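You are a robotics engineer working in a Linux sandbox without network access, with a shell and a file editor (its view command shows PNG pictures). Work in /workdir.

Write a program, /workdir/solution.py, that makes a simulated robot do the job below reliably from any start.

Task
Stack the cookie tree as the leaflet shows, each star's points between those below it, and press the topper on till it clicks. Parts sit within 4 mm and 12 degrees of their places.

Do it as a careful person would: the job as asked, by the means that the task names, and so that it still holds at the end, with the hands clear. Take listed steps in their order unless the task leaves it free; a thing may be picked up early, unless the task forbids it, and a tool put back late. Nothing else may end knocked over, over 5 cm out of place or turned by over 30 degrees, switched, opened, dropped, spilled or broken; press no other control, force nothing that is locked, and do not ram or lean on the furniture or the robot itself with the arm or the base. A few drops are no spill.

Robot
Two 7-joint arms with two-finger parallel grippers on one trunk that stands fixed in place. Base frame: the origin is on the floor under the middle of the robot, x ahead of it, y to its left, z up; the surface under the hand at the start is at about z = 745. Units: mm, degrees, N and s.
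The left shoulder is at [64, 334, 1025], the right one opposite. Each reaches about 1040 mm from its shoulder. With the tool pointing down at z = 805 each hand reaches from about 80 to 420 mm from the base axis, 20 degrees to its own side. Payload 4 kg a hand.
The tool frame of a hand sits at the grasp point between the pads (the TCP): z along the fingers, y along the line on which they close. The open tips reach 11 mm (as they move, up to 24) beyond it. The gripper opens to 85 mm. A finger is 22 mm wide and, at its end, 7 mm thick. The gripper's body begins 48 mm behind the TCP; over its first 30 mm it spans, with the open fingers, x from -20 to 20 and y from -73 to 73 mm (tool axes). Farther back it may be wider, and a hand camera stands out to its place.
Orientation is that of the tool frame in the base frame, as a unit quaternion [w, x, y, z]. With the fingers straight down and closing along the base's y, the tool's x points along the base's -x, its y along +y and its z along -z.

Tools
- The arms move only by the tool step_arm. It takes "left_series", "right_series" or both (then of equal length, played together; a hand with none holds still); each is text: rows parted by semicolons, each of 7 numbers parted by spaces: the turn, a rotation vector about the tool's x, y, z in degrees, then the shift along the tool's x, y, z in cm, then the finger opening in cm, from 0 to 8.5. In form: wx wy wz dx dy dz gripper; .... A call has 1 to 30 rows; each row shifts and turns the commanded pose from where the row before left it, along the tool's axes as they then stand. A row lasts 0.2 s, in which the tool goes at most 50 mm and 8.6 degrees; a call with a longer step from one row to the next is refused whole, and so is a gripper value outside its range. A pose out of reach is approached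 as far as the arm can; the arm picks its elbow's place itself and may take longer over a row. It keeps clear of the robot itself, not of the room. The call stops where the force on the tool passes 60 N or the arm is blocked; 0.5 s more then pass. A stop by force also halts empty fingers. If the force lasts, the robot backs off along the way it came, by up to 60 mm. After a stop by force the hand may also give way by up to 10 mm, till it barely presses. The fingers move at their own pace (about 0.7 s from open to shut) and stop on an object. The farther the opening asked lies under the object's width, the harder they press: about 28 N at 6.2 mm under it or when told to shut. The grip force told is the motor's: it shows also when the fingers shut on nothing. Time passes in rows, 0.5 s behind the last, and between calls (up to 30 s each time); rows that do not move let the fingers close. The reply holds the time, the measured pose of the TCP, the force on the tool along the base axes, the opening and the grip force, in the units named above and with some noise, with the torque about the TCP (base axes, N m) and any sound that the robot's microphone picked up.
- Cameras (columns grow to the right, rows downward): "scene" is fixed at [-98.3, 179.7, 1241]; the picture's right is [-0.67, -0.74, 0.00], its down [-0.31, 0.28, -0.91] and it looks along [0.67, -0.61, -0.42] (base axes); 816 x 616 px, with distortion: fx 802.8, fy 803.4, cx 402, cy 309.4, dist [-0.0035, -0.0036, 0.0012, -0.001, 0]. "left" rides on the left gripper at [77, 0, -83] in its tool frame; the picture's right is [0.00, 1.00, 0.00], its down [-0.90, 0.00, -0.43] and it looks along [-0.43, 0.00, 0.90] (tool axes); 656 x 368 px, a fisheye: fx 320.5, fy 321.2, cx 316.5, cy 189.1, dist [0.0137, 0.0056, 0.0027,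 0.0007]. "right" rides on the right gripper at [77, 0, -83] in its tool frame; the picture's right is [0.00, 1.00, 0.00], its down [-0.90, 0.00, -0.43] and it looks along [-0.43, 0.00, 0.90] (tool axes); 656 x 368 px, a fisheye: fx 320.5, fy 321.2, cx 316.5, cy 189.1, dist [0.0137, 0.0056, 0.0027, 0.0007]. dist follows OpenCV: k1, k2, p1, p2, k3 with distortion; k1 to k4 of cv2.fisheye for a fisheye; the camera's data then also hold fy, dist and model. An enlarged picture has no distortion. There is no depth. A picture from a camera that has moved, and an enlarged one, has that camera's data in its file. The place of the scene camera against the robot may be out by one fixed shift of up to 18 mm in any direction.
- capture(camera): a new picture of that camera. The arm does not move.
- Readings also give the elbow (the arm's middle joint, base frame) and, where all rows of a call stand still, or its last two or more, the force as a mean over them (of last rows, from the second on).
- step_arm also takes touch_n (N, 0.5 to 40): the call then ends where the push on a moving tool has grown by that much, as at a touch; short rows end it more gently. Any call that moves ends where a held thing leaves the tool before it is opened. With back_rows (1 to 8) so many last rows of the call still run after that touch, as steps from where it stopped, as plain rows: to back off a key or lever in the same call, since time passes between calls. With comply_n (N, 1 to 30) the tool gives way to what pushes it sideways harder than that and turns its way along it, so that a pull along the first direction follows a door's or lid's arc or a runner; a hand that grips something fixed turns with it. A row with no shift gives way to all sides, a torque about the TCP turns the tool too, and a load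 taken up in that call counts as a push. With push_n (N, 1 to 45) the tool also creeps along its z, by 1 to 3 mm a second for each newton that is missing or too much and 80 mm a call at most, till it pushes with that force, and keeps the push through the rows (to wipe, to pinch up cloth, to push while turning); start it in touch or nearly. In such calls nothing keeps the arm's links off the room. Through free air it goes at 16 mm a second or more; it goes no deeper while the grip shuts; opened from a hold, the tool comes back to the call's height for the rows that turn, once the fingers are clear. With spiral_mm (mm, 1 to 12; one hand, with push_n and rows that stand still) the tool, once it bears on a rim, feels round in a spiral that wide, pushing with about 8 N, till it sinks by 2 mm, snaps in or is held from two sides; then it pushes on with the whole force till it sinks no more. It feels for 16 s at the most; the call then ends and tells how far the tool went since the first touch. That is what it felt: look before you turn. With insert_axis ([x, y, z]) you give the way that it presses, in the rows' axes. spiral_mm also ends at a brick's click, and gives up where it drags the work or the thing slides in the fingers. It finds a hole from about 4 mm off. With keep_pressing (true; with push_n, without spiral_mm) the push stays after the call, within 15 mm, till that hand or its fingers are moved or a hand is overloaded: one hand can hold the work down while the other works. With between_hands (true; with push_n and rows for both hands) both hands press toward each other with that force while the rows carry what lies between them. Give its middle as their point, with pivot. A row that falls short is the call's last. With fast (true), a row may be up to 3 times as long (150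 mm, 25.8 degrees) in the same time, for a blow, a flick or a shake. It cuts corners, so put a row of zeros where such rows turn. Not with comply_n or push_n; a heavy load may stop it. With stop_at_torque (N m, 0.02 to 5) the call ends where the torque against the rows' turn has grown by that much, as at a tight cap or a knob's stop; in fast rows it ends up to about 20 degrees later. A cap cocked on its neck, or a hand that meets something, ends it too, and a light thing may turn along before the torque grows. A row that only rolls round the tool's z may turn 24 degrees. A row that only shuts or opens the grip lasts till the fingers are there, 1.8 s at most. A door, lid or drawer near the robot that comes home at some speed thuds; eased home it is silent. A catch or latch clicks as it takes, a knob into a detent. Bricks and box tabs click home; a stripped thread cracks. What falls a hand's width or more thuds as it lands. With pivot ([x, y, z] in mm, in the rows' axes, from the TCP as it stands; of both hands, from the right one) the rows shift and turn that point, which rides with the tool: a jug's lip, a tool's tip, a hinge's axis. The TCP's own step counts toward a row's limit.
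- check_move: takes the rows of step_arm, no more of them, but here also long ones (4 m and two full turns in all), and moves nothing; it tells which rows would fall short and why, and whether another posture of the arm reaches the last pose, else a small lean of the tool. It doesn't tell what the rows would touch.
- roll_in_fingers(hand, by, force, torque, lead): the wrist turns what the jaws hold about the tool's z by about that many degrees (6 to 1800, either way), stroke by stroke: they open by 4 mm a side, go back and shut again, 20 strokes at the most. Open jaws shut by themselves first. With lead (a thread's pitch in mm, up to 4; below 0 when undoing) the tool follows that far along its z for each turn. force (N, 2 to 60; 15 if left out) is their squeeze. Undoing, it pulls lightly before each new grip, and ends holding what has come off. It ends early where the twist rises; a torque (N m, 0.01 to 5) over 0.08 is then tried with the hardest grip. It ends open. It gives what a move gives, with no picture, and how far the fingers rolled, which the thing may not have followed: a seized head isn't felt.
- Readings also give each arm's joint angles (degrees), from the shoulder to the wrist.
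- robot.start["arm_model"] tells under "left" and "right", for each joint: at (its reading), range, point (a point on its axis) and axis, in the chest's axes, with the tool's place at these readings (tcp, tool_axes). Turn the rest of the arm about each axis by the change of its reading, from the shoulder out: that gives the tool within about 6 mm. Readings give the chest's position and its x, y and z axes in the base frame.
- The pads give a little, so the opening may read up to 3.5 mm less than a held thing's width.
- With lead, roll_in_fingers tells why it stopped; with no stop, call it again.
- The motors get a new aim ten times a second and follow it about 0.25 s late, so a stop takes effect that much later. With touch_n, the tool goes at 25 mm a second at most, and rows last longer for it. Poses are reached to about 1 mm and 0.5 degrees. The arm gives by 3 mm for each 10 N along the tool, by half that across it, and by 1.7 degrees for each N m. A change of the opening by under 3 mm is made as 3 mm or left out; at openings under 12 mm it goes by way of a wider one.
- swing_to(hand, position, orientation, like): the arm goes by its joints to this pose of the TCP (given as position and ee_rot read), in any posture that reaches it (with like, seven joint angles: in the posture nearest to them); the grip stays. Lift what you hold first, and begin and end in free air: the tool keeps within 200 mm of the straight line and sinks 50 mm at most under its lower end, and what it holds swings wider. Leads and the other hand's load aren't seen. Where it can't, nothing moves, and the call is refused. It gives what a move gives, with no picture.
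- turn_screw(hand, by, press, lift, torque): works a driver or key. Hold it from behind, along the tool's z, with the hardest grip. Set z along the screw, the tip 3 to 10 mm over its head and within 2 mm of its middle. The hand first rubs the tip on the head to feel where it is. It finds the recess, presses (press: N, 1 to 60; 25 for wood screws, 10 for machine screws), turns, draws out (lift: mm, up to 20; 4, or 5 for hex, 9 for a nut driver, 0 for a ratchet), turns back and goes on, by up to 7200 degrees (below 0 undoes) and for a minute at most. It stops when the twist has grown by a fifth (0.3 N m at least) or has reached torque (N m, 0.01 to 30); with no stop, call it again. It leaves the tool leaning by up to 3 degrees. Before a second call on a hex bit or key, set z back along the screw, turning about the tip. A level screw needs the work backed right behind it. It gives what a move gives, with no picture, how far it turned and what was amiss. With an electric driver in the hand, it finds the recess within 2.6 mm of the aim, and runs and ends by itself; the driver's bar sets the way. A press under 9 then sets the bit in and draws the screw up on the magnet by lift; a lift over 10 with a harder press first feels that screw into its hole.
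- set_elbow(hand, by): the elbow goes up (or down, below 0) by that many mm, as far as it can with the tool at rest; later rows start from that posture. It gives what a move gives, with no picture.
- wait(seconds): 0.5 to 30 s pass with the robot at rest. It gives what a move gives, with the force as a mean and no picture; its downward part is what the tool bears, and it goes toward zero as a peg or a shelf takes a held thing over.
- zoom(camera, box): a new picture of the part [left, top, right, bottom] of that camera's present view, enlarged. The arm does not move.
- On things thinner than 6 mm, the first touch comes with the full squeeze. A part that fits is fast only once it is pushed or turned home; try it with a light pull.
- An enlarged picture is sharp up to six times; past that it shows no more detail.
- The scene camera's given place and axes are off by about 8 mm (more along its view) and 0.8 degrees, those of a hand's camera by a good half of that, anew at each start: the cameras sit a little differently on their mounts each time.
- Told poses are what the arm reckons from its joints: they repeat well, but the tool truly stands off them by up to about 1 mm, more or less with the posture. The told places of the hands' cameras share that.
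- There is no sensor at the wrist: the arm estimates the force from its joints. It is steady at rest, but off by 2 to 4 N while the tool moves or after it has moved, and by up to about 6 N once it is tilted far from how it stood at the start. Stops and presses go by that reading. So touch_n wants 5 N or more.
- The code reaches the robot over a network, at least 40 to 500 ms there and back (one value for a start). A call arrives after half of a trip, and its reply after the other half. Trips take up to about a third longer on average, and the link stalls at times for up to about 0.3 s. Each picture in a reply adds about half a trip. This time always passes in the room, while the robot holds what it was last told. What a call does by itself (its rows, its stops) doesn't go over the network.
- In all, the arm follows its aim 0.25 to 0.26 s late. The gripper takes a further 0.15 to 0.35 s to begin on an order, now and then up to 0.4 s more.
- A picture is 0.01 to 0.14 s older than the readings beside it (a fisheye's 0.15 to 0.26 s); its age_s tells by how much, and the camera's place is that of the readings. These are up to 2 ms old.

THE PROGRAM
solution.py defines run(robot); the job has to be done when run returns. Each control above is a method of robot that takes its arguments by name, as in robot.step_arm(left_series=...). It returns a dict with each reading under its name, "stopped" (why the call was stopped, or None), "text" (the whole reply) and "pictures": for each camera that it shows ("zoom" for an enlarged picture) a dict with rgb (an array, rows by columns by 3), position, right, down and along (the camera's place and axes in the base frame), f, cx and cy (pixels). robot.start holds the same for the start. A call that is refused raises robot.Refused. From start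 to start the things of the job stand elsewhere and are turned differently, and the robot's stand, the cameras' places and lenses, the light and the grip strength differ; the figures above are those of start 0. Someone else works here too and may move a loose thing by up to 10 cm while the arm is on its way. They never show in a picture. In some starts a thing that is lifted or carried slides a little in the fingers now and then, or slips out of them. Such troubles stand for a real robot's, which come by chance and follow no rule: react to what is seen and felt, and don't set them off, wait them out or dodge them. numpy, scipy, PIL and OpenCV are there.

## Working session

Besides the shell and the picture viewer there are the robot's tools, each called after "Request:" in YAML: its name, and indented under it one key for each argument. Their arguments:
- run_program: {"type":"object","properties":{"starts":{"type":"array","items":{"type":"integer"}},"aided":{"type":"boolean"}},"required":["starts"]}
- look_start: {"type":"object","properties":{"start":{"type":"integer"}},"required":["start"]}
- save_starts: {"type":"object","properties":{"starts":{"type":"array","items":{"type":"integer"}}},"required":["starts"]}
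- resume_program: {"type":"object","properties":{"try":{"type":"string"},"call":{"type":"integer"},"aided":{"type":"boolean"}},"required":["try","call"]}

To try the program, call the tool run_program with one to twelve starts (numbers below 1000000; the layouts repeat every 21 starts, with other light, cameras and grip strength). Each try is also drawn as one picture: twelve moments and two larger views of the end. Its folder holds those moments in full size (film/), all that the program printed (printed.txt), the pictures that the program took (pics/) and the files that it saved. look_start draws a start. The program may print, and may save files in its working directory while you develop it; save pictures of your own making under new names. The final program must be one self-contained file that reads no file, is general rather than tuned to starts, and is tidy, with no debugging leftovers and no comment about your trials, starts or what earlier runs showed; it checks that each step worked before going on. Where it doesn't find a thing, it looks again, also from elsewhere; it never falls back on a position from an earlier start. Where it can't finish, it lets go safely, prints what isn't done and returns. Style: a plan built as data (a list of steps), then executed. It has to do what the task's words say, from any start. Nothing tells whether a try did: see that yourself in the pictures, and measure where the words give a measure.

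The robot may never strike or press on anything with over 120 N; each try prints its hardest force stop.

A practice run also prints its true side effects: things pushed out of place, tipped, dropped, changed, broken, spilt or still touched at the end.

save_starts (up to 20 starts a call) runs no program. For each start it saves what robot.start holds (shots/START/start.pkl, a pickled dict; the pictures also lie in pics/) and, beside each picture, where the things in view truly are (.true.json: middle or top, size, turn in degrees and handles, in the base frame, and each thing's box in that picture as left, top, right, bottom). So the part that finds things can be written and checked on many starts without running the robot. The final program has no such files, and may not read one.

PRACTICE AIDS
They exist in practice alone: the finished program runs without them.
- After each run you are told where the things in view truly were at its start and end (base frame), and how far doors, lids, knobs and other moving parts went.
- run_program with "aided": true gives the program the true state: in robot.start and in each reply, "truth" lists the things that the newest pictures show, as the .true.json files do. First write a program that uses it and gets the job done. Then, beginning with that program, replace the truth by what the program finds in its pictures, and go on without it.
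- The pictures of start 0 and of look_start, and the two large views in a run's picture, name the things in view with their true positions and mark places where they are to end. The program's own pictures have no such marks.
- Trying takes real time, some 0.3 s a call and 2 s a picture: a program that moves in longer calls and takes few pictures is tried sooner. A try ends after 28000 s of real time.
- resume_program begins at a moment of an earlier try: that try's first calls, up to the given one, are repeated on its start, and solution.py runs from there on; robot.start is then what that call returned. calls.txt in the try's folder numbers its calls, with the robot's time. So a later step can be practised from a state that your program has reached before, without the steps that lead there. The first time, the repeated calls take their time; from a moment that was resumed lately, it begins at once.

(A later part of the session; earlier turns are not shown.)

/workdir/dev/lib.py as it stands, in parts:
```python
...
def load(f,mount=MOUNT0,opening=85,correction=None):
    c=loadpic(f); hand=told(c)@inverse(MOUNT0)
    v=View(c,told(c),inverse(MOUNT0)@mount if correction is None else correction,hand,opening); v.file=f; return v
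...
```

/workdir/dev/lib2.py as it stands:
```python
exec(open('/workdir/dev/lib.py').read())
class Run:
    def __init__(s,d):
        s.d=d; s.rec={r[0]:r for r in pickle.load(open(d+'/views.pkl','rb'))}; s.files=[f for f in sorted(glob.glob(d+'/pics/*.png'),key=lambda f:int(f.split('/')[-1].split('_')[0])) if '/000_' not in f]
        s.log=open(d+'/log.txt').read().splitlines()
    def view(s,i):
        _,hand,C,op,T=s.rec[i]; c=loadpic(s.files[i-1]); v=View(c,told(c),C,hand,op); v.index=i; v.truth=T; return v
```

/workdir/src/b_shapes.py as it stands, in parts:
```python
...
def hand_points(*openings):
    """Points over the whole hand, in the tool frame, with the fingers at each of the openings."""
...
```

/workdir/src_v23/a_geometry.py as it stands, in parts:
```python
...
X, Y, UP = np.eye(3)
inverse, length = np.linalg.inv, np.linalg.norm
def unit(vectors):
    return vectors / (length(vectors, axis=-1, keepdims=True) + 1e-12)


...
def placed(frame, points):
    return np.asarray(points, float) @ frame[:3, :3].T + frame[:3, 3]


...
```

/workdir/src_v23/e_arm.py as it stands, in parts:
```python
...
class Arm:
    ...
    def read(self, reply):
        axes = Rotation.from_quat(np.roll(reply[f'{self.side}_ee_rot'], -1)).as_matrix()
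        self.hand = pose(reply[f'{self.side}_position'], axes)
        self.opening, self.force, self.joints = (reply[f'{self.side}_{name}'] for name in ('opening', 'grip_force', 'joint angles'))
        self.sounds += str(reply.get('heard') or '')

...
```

View /tmp/ends.png

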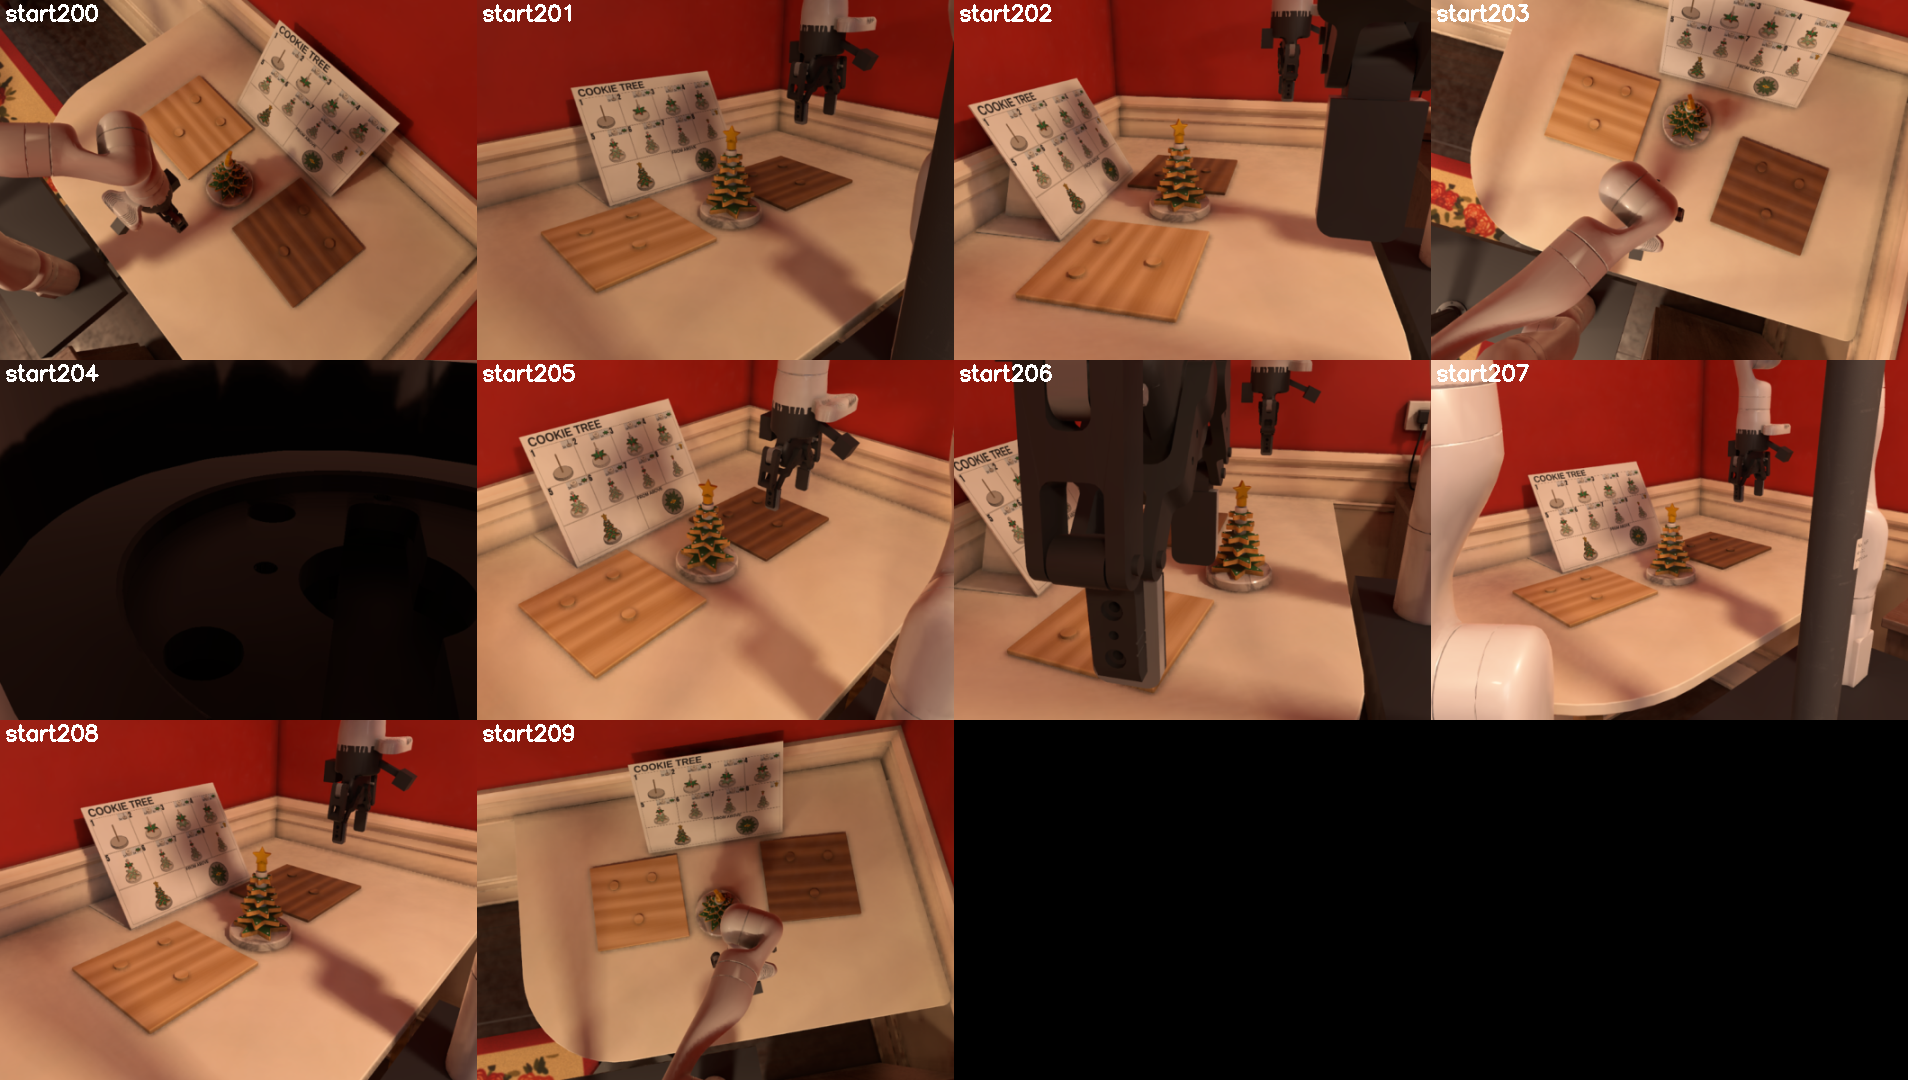

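```bash
cd /workdir && python3 - <<'E'
import json,glob,pickle,numpy as np
np.set_printoptions(precision=0,suppress=True)
rows={}
for f in glob.glob('runs/*/pics/000_scene.json'):
    s=int(f.split('_start')[1].split('/')[0]); c=json.load(open(f)); rows[s]=[np.array(c['position']),np.round(c['along'],2).tolist()]
for f in glob.glob('shots/*/start.pkl'):
    s=int(f.split('/')[1]); d=pickle.load(open(f,'rb')); c=d['pictures']['scene']; rows[s]=[np.array(c['position']),np.round(c['along'],2).tolist(),np.array(d['left_position']),np.array(d['left_elbow']),np.array(d['right_position'])]
for s in sorted(rows,key=lambda s:(s%21,s)): print(s%21,s,*rows[s])
E
```

```text
0 0 [ -98.  180. 1241.] [0.67, -0.61, -0.42] [ 452.  -83. 1099.] [ 238.  141. 1356.] [ 363. -482. 1084.]
0 21 [  -2.  235. 1297.] [0.57, -0.65, -0.5] [ 544.  -30. 1078.] [ 307.  169. 1325.] [ 434. -505. 1064.]
0 42 [ -85.  220. 1177.] [0.66, -0.66, -0.35]
0 105 [ 198. -799. 2117.] [0.28, 0.27, -0.92]
0 126 [  17.  293. 1197.] [0.55, -0.74, -0.39]
0 147 [-102.  235. 1072.] [0.69, -0.69, -0.23]
1 1 [-108.  174. 1262.] [0.68, -0.58, -0.44] [ 374.  -43. 1041.] [ 169.  190. 1406.] [ 405. -563. 1088.]
1 22 [-119.  175. 1238.] [0.7, -0.58, -0.41] [ 374.  -48. 1000.] [ 218.  211. 1396.] [ 415. -464. 1080.]
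1 43 [ 326. -530. 1838.] [0.11, 0.15, -0.98]
1 106 [ 179. -434. 2167.] [0.26, 0.03, -0.97]
1 148 [ 211.  402. 1187.] [0.35, -0.85, -0.4]
2 2 [ 194.  444. 1086.] [0.44, -0.86, -0.24] [ 453.  -75. 1047.] [ 225.  141. 1363.] [ 362. -512.  999.]
2 23 [ -15.  734. 1121.] [0.47, -0.86, -0.21] [ 374.  -42. 1032.] [ 217.  223. 1400.] [ 384. -591. 1025.]
2 107 [ 388.  490. 1115.] [0.25, -0.93, -0.28]
2 128 [ 305.  482. 1072.] [0.34, -0.92, -0.21]
2 149 [ 299.  450. 1201.] [0.34, -0.86, -0.38]
3 3 [   2.  312. 1121.] [0.58, -0.76, -0.3] [ 454.  -72. 1049.] [ 225.  143. 1364.] [ 436. -451. 1084.]
3 24 [ 290.  446. 1112.] [0.24, -0.92, -0.32] [ 373.  -47. 1084.] [ 171.  194. 1407.] [ 528. -548. 1028.]
3 108 [ 349.  -81. 1758.] [0.16, -0.23, -0.96]
3 129 [ 306.  419. 1222.] [0.22, -0.87, -0.45]
3 150 [ -13.  184. 1367.] [0.56, -0.6, -0.57]
4 4 [ 173. -310. 2074.] [0.26, -0.13, -0.96] [ 454.  -73. 1076.] [ 226.  142. 1363.] [ 440. -491. 1098.]
4 25 [ -50.  134. 1215.] [0.68, -0.61, -0.41] [ 374.  -39. 1037.] [ 172.  194. 1407.] [ 510. -553. 1006.]
4 46 [ 250.  342. 1125.] [0.35, -0.88, -0.32]
4 109 [ 358. -217. 1747.] [0.19, -0.17, -0.97]
4 151 [ -81.  123. 1120.] [0.73, -0.62, -0.3]
5 5 [ -98.  246. 1180.] [0.65, -0.69, -0.33] [ 376.   -6. 1043.] [ 201.  249. 1413.] [ 444. -633.  993.]
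5 26 [  53. -298. 2139.] [0.34, -0.08, -0.94] [ 543.  -10. 1066.] [ 300.  186. 1339.] [ 430. -457. 1074.]
5 47 [ 104. -609. 2154.] [0.31, 0.15, -0.94]
5 110 [ -84.  266. 1128.] [0.65, -0.71, -0.28]
5 152 [ -55.  217. 1304.] [0.59, -0.66, -0.48]
6 6 [ 229. -577. 1816.] [0.34, 0.16, -0.93] [ 374.  -33. 1004.] [ 186.  202. 1405.] [ 213. -780. 1029.]
6 27 [ -48.  272. 1188.] [0.67, -0.67, -0.31] [ 376.  -21. 1055.] [ 207.  241. 1409.] [ 209. -781.  996.]
6 111 [ 198.  739. 1187.] [0.33, -0.91, -0.25]
6 132 [ 350.  435. 1055.] [0.31, -0.92, -0.22]
6 153 [ 340. -166. 1773.] [0.28, -0.19, -0.94]
7 7 [  66. -688. 2088.] [0.39, 0.11, -0.92] [374. -38. 990.] [ 197.  201. 1401.] [ 448. -483. 1098.]
7 28 [ 103. -458. 2126.] [0.35, -0.04, -0.94] [376. -22. 997.] [ 212.  228. 1404.] [ 483. -577. 1020.]
7 49 [ -81.  256. 1141.] [0.63, -0.74, -0.24]
7 112 [ -16.  164. 1269.] [0.66, -0.63, -0.41]
7 154 [ -52.  216. 1170.] [0.66, -0.69, -0.29]
8 8 [ 360. -626. 1803.] [0.22, 0.09, -0.97] [ 375.  -32. 1041.] [ 172.  201. 1409.] [ 434. -480. 1082.]
8 29 [ -86.  189. 1073.] [0.69, -0.69, -0.2] [ 376.   -0. 1020.] [ 203.  248. 1412.] [ 383. -586.  995.]
8 50 [ 342.  360. 1065.] [0.28, -0.93, -0.22]
8 113 [-180.  531. 1228.] [0.53, -0.81, -0.26]
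8 155 [ 145. -967. 1563.] [0.45, 0.48, -0.76]
9 9 [  87. -490. 2140.] [0.33, 0.03, -0.94] [ 373.  -46. 1021.] [ 216.  217. 1399.] [ 448. -604. 1032.]
9 30 [ -41.  248. 1066.] [0.63, -0.75, -0.23] [ 537.  -85. 1014.] [ 300.  121. 1300.] [ 404. -609. 1020.]
9 51 [  -2.  263. 1118.] [0.59, -0.75, -0.29]
9 114 [ -24.  201. 1251.] [0.57, -0.69, -0.45]
9 156 [ -44.  221. 1243.] [0.59, -0.69, -0.42]
10 10 [ -14.  176. 1169.] [0.66, -0.65, -0.36] [ 374.  -39. 1037.] [ 216.  227. 1402.] [ 349. -494. 1053.]
10 31 [ 348.  398. 1167.] [0.3, -0.88, -0.37] [376. -10. 996.] [ 176.  209. 1411.] [ 268. -373. 1094.]
10 52 [   7.  210. 1230.] [0.62, -0.66, -0.43]
10 73 [ -11.  111. 1273.] [0.64, -0.58, -0.5]
10 115 [ 394.  399. 1066.] [0.27, -0.93, -0.25]
10 157 [ 108. -411. 2084.] [0.36, -0.02, -0.93]
11 11 [ 274.  439. 1136.] [0.28, -0.9, -0.34] [ 375.  -26. 1036.] [ 213.  236. 1405.] [ 477. -582. 1006.]
11 32 [   2.  709. 1174.] [0.49, -0.83, -0.28] [ 376.  -21. 1033.] [ 171.  208. 1412.] [ 421. -443. 1038.]
11 116 [ 209.  759. 1277.] [0.26, -0.9, -0.35]
11 137 [ -13.  710. 1133.] [0.5, -0.83, -0.24]
11 158 [-295.  419. 1413.] [0.66, -0.61, -0.44]
11 179 [  22.  -41. 1471.] [0.5, -0.26, -0.82]
11 200 [ 341. -725. 1803.] [0.23, 0.27, -0.93]
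12 12 [-104.  216. 1123.] [0.73, -0.63, -0.28] [ 451.  -88. 1030.] [ 256.  157. 1355.] [ 394. -491. 1078.]
12 33 [ 339.  460. 1099.] [0.19, -0.94, -0.3] [374. -38. 990.] [ 197.  201. 1401.] [ 412. -576. 1016.]
12 138 [ 304. -537. 1795.] [0.18, 0.19, -0.96]
12 159 [ 351. -640. 1788.] [0.15, 0.28, -0.95]
12 180 [ 349.  434. 1206.] [0.17, -0.89, -0.43]
12 201 [-102.  183. 1212.] [0.71, -0.59, -0.38]
13 13 [   6.  239. 1162.] [0.6, -0.74, -0.31] [ 540.  -67. 1071.] [ 322.  144. 1296.] [ 426. -461. 1092.]
13 34 [ 343. -304. 1792.] [0.26, -0.11, -0.96] [ 375.  -24. 1044.] [ 212.  239. 1407.] [ 419. -632. 1018.]
13 139 [ -64.  133. 1272.] [0.66, -0.62, -0.43]
13 160 [ 319.  418. 1058.] [0.27, -0.94, -0.2]
13 202 [ 367.  397. 1146.] [0.21, -0.91, -0.35]
14 14 [ -98.  142. 1254.] [0.74, -0.54, -0.39] [ 543.   -9. 1067.] [ 301.  189. 1339.] [ 432. -456. 1094.]
14 35 [ -17.  261. 1127.] [0.6, -0.76, -0.26] [ 375.  -27. 1054.] [ 167.  204. 1412.] [ 406. -496. 1099.]
14 56 [ 166.  373. 1060.] [0.43, -0.88, -0.21]
14 77 [ 204. -577. 2162.] [0.2, 0.09, -0.98]
14 140 [ 182. -796. 2118.] [0.26, 0.21, -0.94]
14 161 [ 273.  373. 1199.] [0.31, -0.87, -0.39]
14 203 [ 338. -477. 1820.] [0.12, 0.04, -0.99]
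15 15 [-168.  240. 1628.] [0.59, -0.52, -0.62] [ 533. -105.  992.] [ 312.  118. 1287.] [ 440. -539. 1098.]
15 36 [ -10.  225. 1150.] [0.62, -0.73, -0.3] [ 376.  -22. 1024.] [ 180.  211. 1410.] [ 480. -580. 1015.]
15 162 [ -71.  139. 1074.] [0.76, -0.61, -0.2]
15 204 [ 352.  367. 1264.] [0.22, -0.86, -0.46]
16 16 [ 224. -496. 2116.] [0.23, 0.07, -0.97] [ 374.  -36. 1041.] [ 171.  197. 1408.] [ 512. -552.  992.]
16 37 [ -75.  165. 1129.] [0.73, -0.63, -0.27] [ 543.   -7. 1059.] [ 285.  172. 1343.] [ 333. -486. 1077.]
16 100 [ 316. -330. 1761.] [0.29, -0.03, -0.96]
16 142 [ 185. -591. 2097.] [0.26, 0.14, -0.96]
16 163 [  26.  175. 1280.] [0.6, -0.65, -0.46]
16 184 [ -24.  143. 1218.] [0.67, -0.63, -0.39]
16 205 [  19.  103. 1348.] [0.59, -0.6, -0.54]
17 17 [  10.  782. 1186.] [0.38, -0.89, -0.27] [ 375.  -24. 1032.] [ 212.  236. 1406.] [ 465. -598. 1079.]
17 38 [-143.  208. 1295.] [0.72, -0.54, -0.44] [ 534.  -99. 1000.] [ 325.  134. 1287.] [ 453. -601. 1032.]
17 59 [ 302. -245. 1841.] [0.22, -0.08, -0.97]
17 80 [ 305.  -58. 1792.] [0.22, -0.33, -0.92]
17 101 [ -70.  315. 1213.] [0.6, -0.72, -0.36]
17 206 [ 294.  493. 1190.] [0.22, -0.9, -0.38]
18 18 [ 331.  406. 1155.] [0.21, -0.92, -0.32] [ 542.  -30. 1091.] [ 308.  164. 1321.] [ 263. -377. 1094.]
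18 39 [ 339.  437. 1071.] [0.2, -0.96, -0.21] [ 375.  -17. 1026.] [ 185.  221. 1412.] [ 435. -452. 1073.]
18 60 [ 328.  421. 1072.] [0.21, -0.95, -0.22]
18 207 [-270.  463. 1251.] [0.68, -0.67, -0.29]
19 19 [ 316.  422. 1191.] [0.27, -0.87, -0.41] [ 373.  -48. 1019.] [ 175.  185. 1403.] [ 425. -582. 1071.]
19 61 [  28.  260. 1194.] [0.6, -0.71, -0.37]
19 103 [ -37.  236. 1085.] [0.7, -0.68, -0.23]
19 208 [  31.  239. 1246.] [0.61, -0.67, -0.43]
20 20 [ 192.  713. 1113.] [0.26, -0.94, -0.21] [ 452.  -85. 1045.] [ 227.  134. 1358.] [ 499. -563. 1023.]
20 104 [ -66.  203. 1256.] [0.63, -0.67, -0.4]
20 146 [ 160.  388. 1086.] [0.4, -0.88, -0.24]
20 209 [ 205. -378. 2131.] [0.27, -0.05, -0.96]
```

View /workdir/runs/034_start204/film.png

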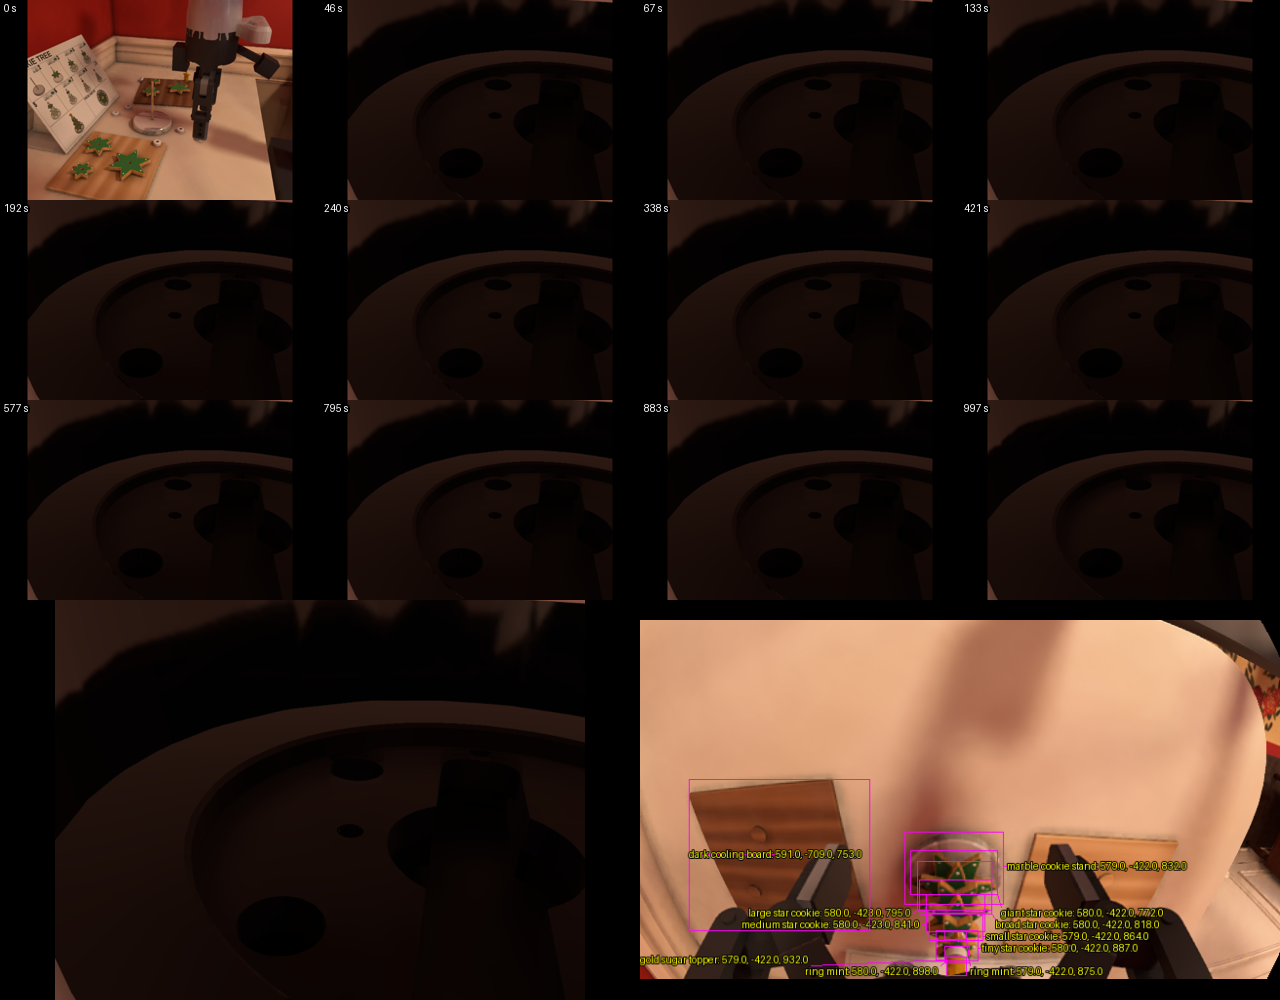

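```bash
cd /workdir && cat > dev/t76.py <<'E'
exec(open('/workdir/dev/lib2.py').read())
import re
cams={}
for f in glob.glob('runs/*/pics/000_scene.json'): cams[int(f.split('_start')[1].split('/')[0])]=np.array(json.load(open(f))['position'])
starts=[]
for f in glob.glob('shots/*/start.pkl'):
    d=pickle.load(open(f,'rb')); cams[int(f.split('/')[1])]=np.array(d['pictures']['scene']['position']); starts.append((np.array(d['left_position']),np.array(d['left_elbow']),cams[int(f.split('/')[1])],d['left_ee_rot']))
C=np.array(list(cams.values())); S=np.array([60,335,1025.])
def links(tcp):
    w=tcp+UP*309.5-S; span=length(w); a=unit(w); c=min(1,(420**2+span**2-314**2)/(2*420*span))
    e=420*(c*a+np.sqrt(1-c*c)*unit(UP-a*a[2])); return S+e,S+w,span
def clear(tcp):
    e,w,_=links(tcp); P=np.vstack([np.linspace(S,e,30),np.linspace(e,w,30),np.linspace(w,tcp,30)])
    return length(C[:,None]-P,axis=2).min(1)
print('elbow model err',np.round([links(p)[0]-e for p,e,_,_ in starts[:8]]))
print('start clearance',sorted(int(clear(p)[np.argmin(length(C-c,axis=1))]) for p,e,c,_ in starts)[:10])
print('rots',{tuple(np.round(r,1)) for *_,r in starts})
for tcp in [(350,330,1100)]+[(x,y,z) for x in (450,550,640) for y in (180,240,300) for z in (950,1060)]:
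    c=np.sort(clear(np.array(tcp,float))); print(tcp,int(links(np.array(tcp,float))[2]),c[:10].round())
# how far left does the right hand get
pts=[]
for f in glob.glob('runs/0[23]*/views.pkl'):
    for i,h,*_ in pickle.load(open(f,'rb')):
        if h[1,3]>-120:
            P=placed(h,hand_points(85.)[::7]); pts.append(P[P[:,1].argmax()])
pts=np.array(pts); print(len(pts)); print(pts[np.argsort(-pts[:,1])][:25].round())
E
python3 dev/t76.py
```

```text
elbow model err [[ 11.  10.  -4.]
 [-13. -11.  -2.]
 [-40. -29.   3.]
 [-15. -12.  -2.]
 [  2.   2.  -2.]
 [-34. -29.   1.]
 [-39. -30.   3.]
 [  4.   3.  -3.]]
start clearance [96, 112, 126, 138, 142, 149, 158, 174, 201, 206]
rots {(np.float64(0.0), np.float64(0.0), np.float64(1.0), np.float64(0.0))}
(350, 330, 1100) 481 [37. 47. 54. 58. 68. 69. 78. 78. 88. 89.]
(450, 180, 950) 480 [ 88.  98. 100. 100. 102. 109. 123. 124. 126. 129.]
(450, 180, 1060) 542 [ 82.  88.  93. 102. 103. 105. 112. 119. 120. 137.]
(450, 240, 950) 464 [ 87.  97.  99.  99. 104. 110. 117. 125. 125. 126.]
(450, 240, 1060) 528 [ 80.  86.  95. 102. 104. 105. 115. 119. 122. 136.]
(450, 300, 950) 456 [ 77.  87.  95.  99. 100. 107. 111. 114. 121. 124.]
(450, 300, 1060) 521 [ 79.  86.  97. 102. 104. 106. 114. 118. 119. 120.]
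(550, 180, 950) 564 [ 88.  89. 100. 112. 117. 119. 122. 126. 127. 135.]
(550, 180, 1060) 618 [ 90.  92.  97. 114. 116. 119. 120. 127. 132. 132.]
(550, 240, 950) 551 [ 84.  87. 100. 102. 116. 117. 120. 122. 127. 128.]
(550, 240, 1060) 606 [ 88.  91.  96. 107. 117. 118. 120. 129. 129. 133.]
(550, 300, 950) 544 [ 80.  85.  92.  96. 100. 111. 117. 122. 127. 130.]
(550, 300, 1060) 600 [ 85.  90.  96. 101. 118. 119. 123. 127. 130. 134.]
(640, 180, 950) 644 [ 76.  79.  82.  94. 106. 110. 110. 127. 139. 143.]
(640, 180, 1060) 692 [ 77.  79.  84.  95. 106. 109. 111. 127. 139. 143.]
(640, 240, 950) 632 [ 73.  73.  80.  80.  91.  92. 109. 128. 128. 137.]
(640, 240, 1060) 681 [ 74.  75.  83.  84.  91.  97. 108. 127. 131. 138.]
(640, 300, 950) 626 [ 67.  67.  70.  77.  77.  78. 109. 111. 129. 129.]
(640, 300, 1060) 675 [ 69.  72.  72.  77.  84.  86. 108. 115. 128. 132.]
1198
[[ 409.  233. 1062.]
 [ 283.  228. 1114.]
 [ 354.  220. 1057.]
 [ 473.  206. 1062.]
 [ 294.  199. 1062.]
 [ 292.  190. 1057.]
 [ 363.  179. 1063.]
 [ 243.  170. 1114.]
 [ 455.  162. 1053.]
 [ 505.  159. 1057.]
 [ 518.  158. 1056.]
 [ 526.  156. 1057.]
 [ 519.  156. 1056.]
 [ 514.  155. 1058.]
 [ 527.  153. 1056.]
 [ 493.  153. 1114.]
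 [ 390.  153. 1115.]
 [ 500.  152. 1056.]
 [ 517.  151. 1057.]
 [ 509.  150. 1057.]
 [ 470.  148. 1114.]
 [ 527.  146. 1115.]
 [ 473.  146. 1113.]
 [ 436.  145. 1057.]
 [ 450.  144. 1056.]]
```

```bash
cd /workdir && ls && grep -n "PARKED" src/*.py && diff -r src src_v23 && echo same && cat build.sh
```

```text
build.sh
dev
pics
runs
shots
show.py
solution.py
src
src_v16
src_v17
src_v18
src_v19
src_v20
src_v21
src_v22
src_v23
start0
src/g_job.py:3:PARKED = pose((350, 330, 1100), pointing(0, 0))
src/g_job.py:78:        self.left.move(*way(self.left.aim, above), *way(above, PARKED))
same
#!/bin/sh
cd /workdir; if [ "$1" = final ]; then cat src/*.py > solution.py; else cat src/*.py dev/hooks.py > solution.py; fi
python3 -c "import solution" && wc -l solution.py
```

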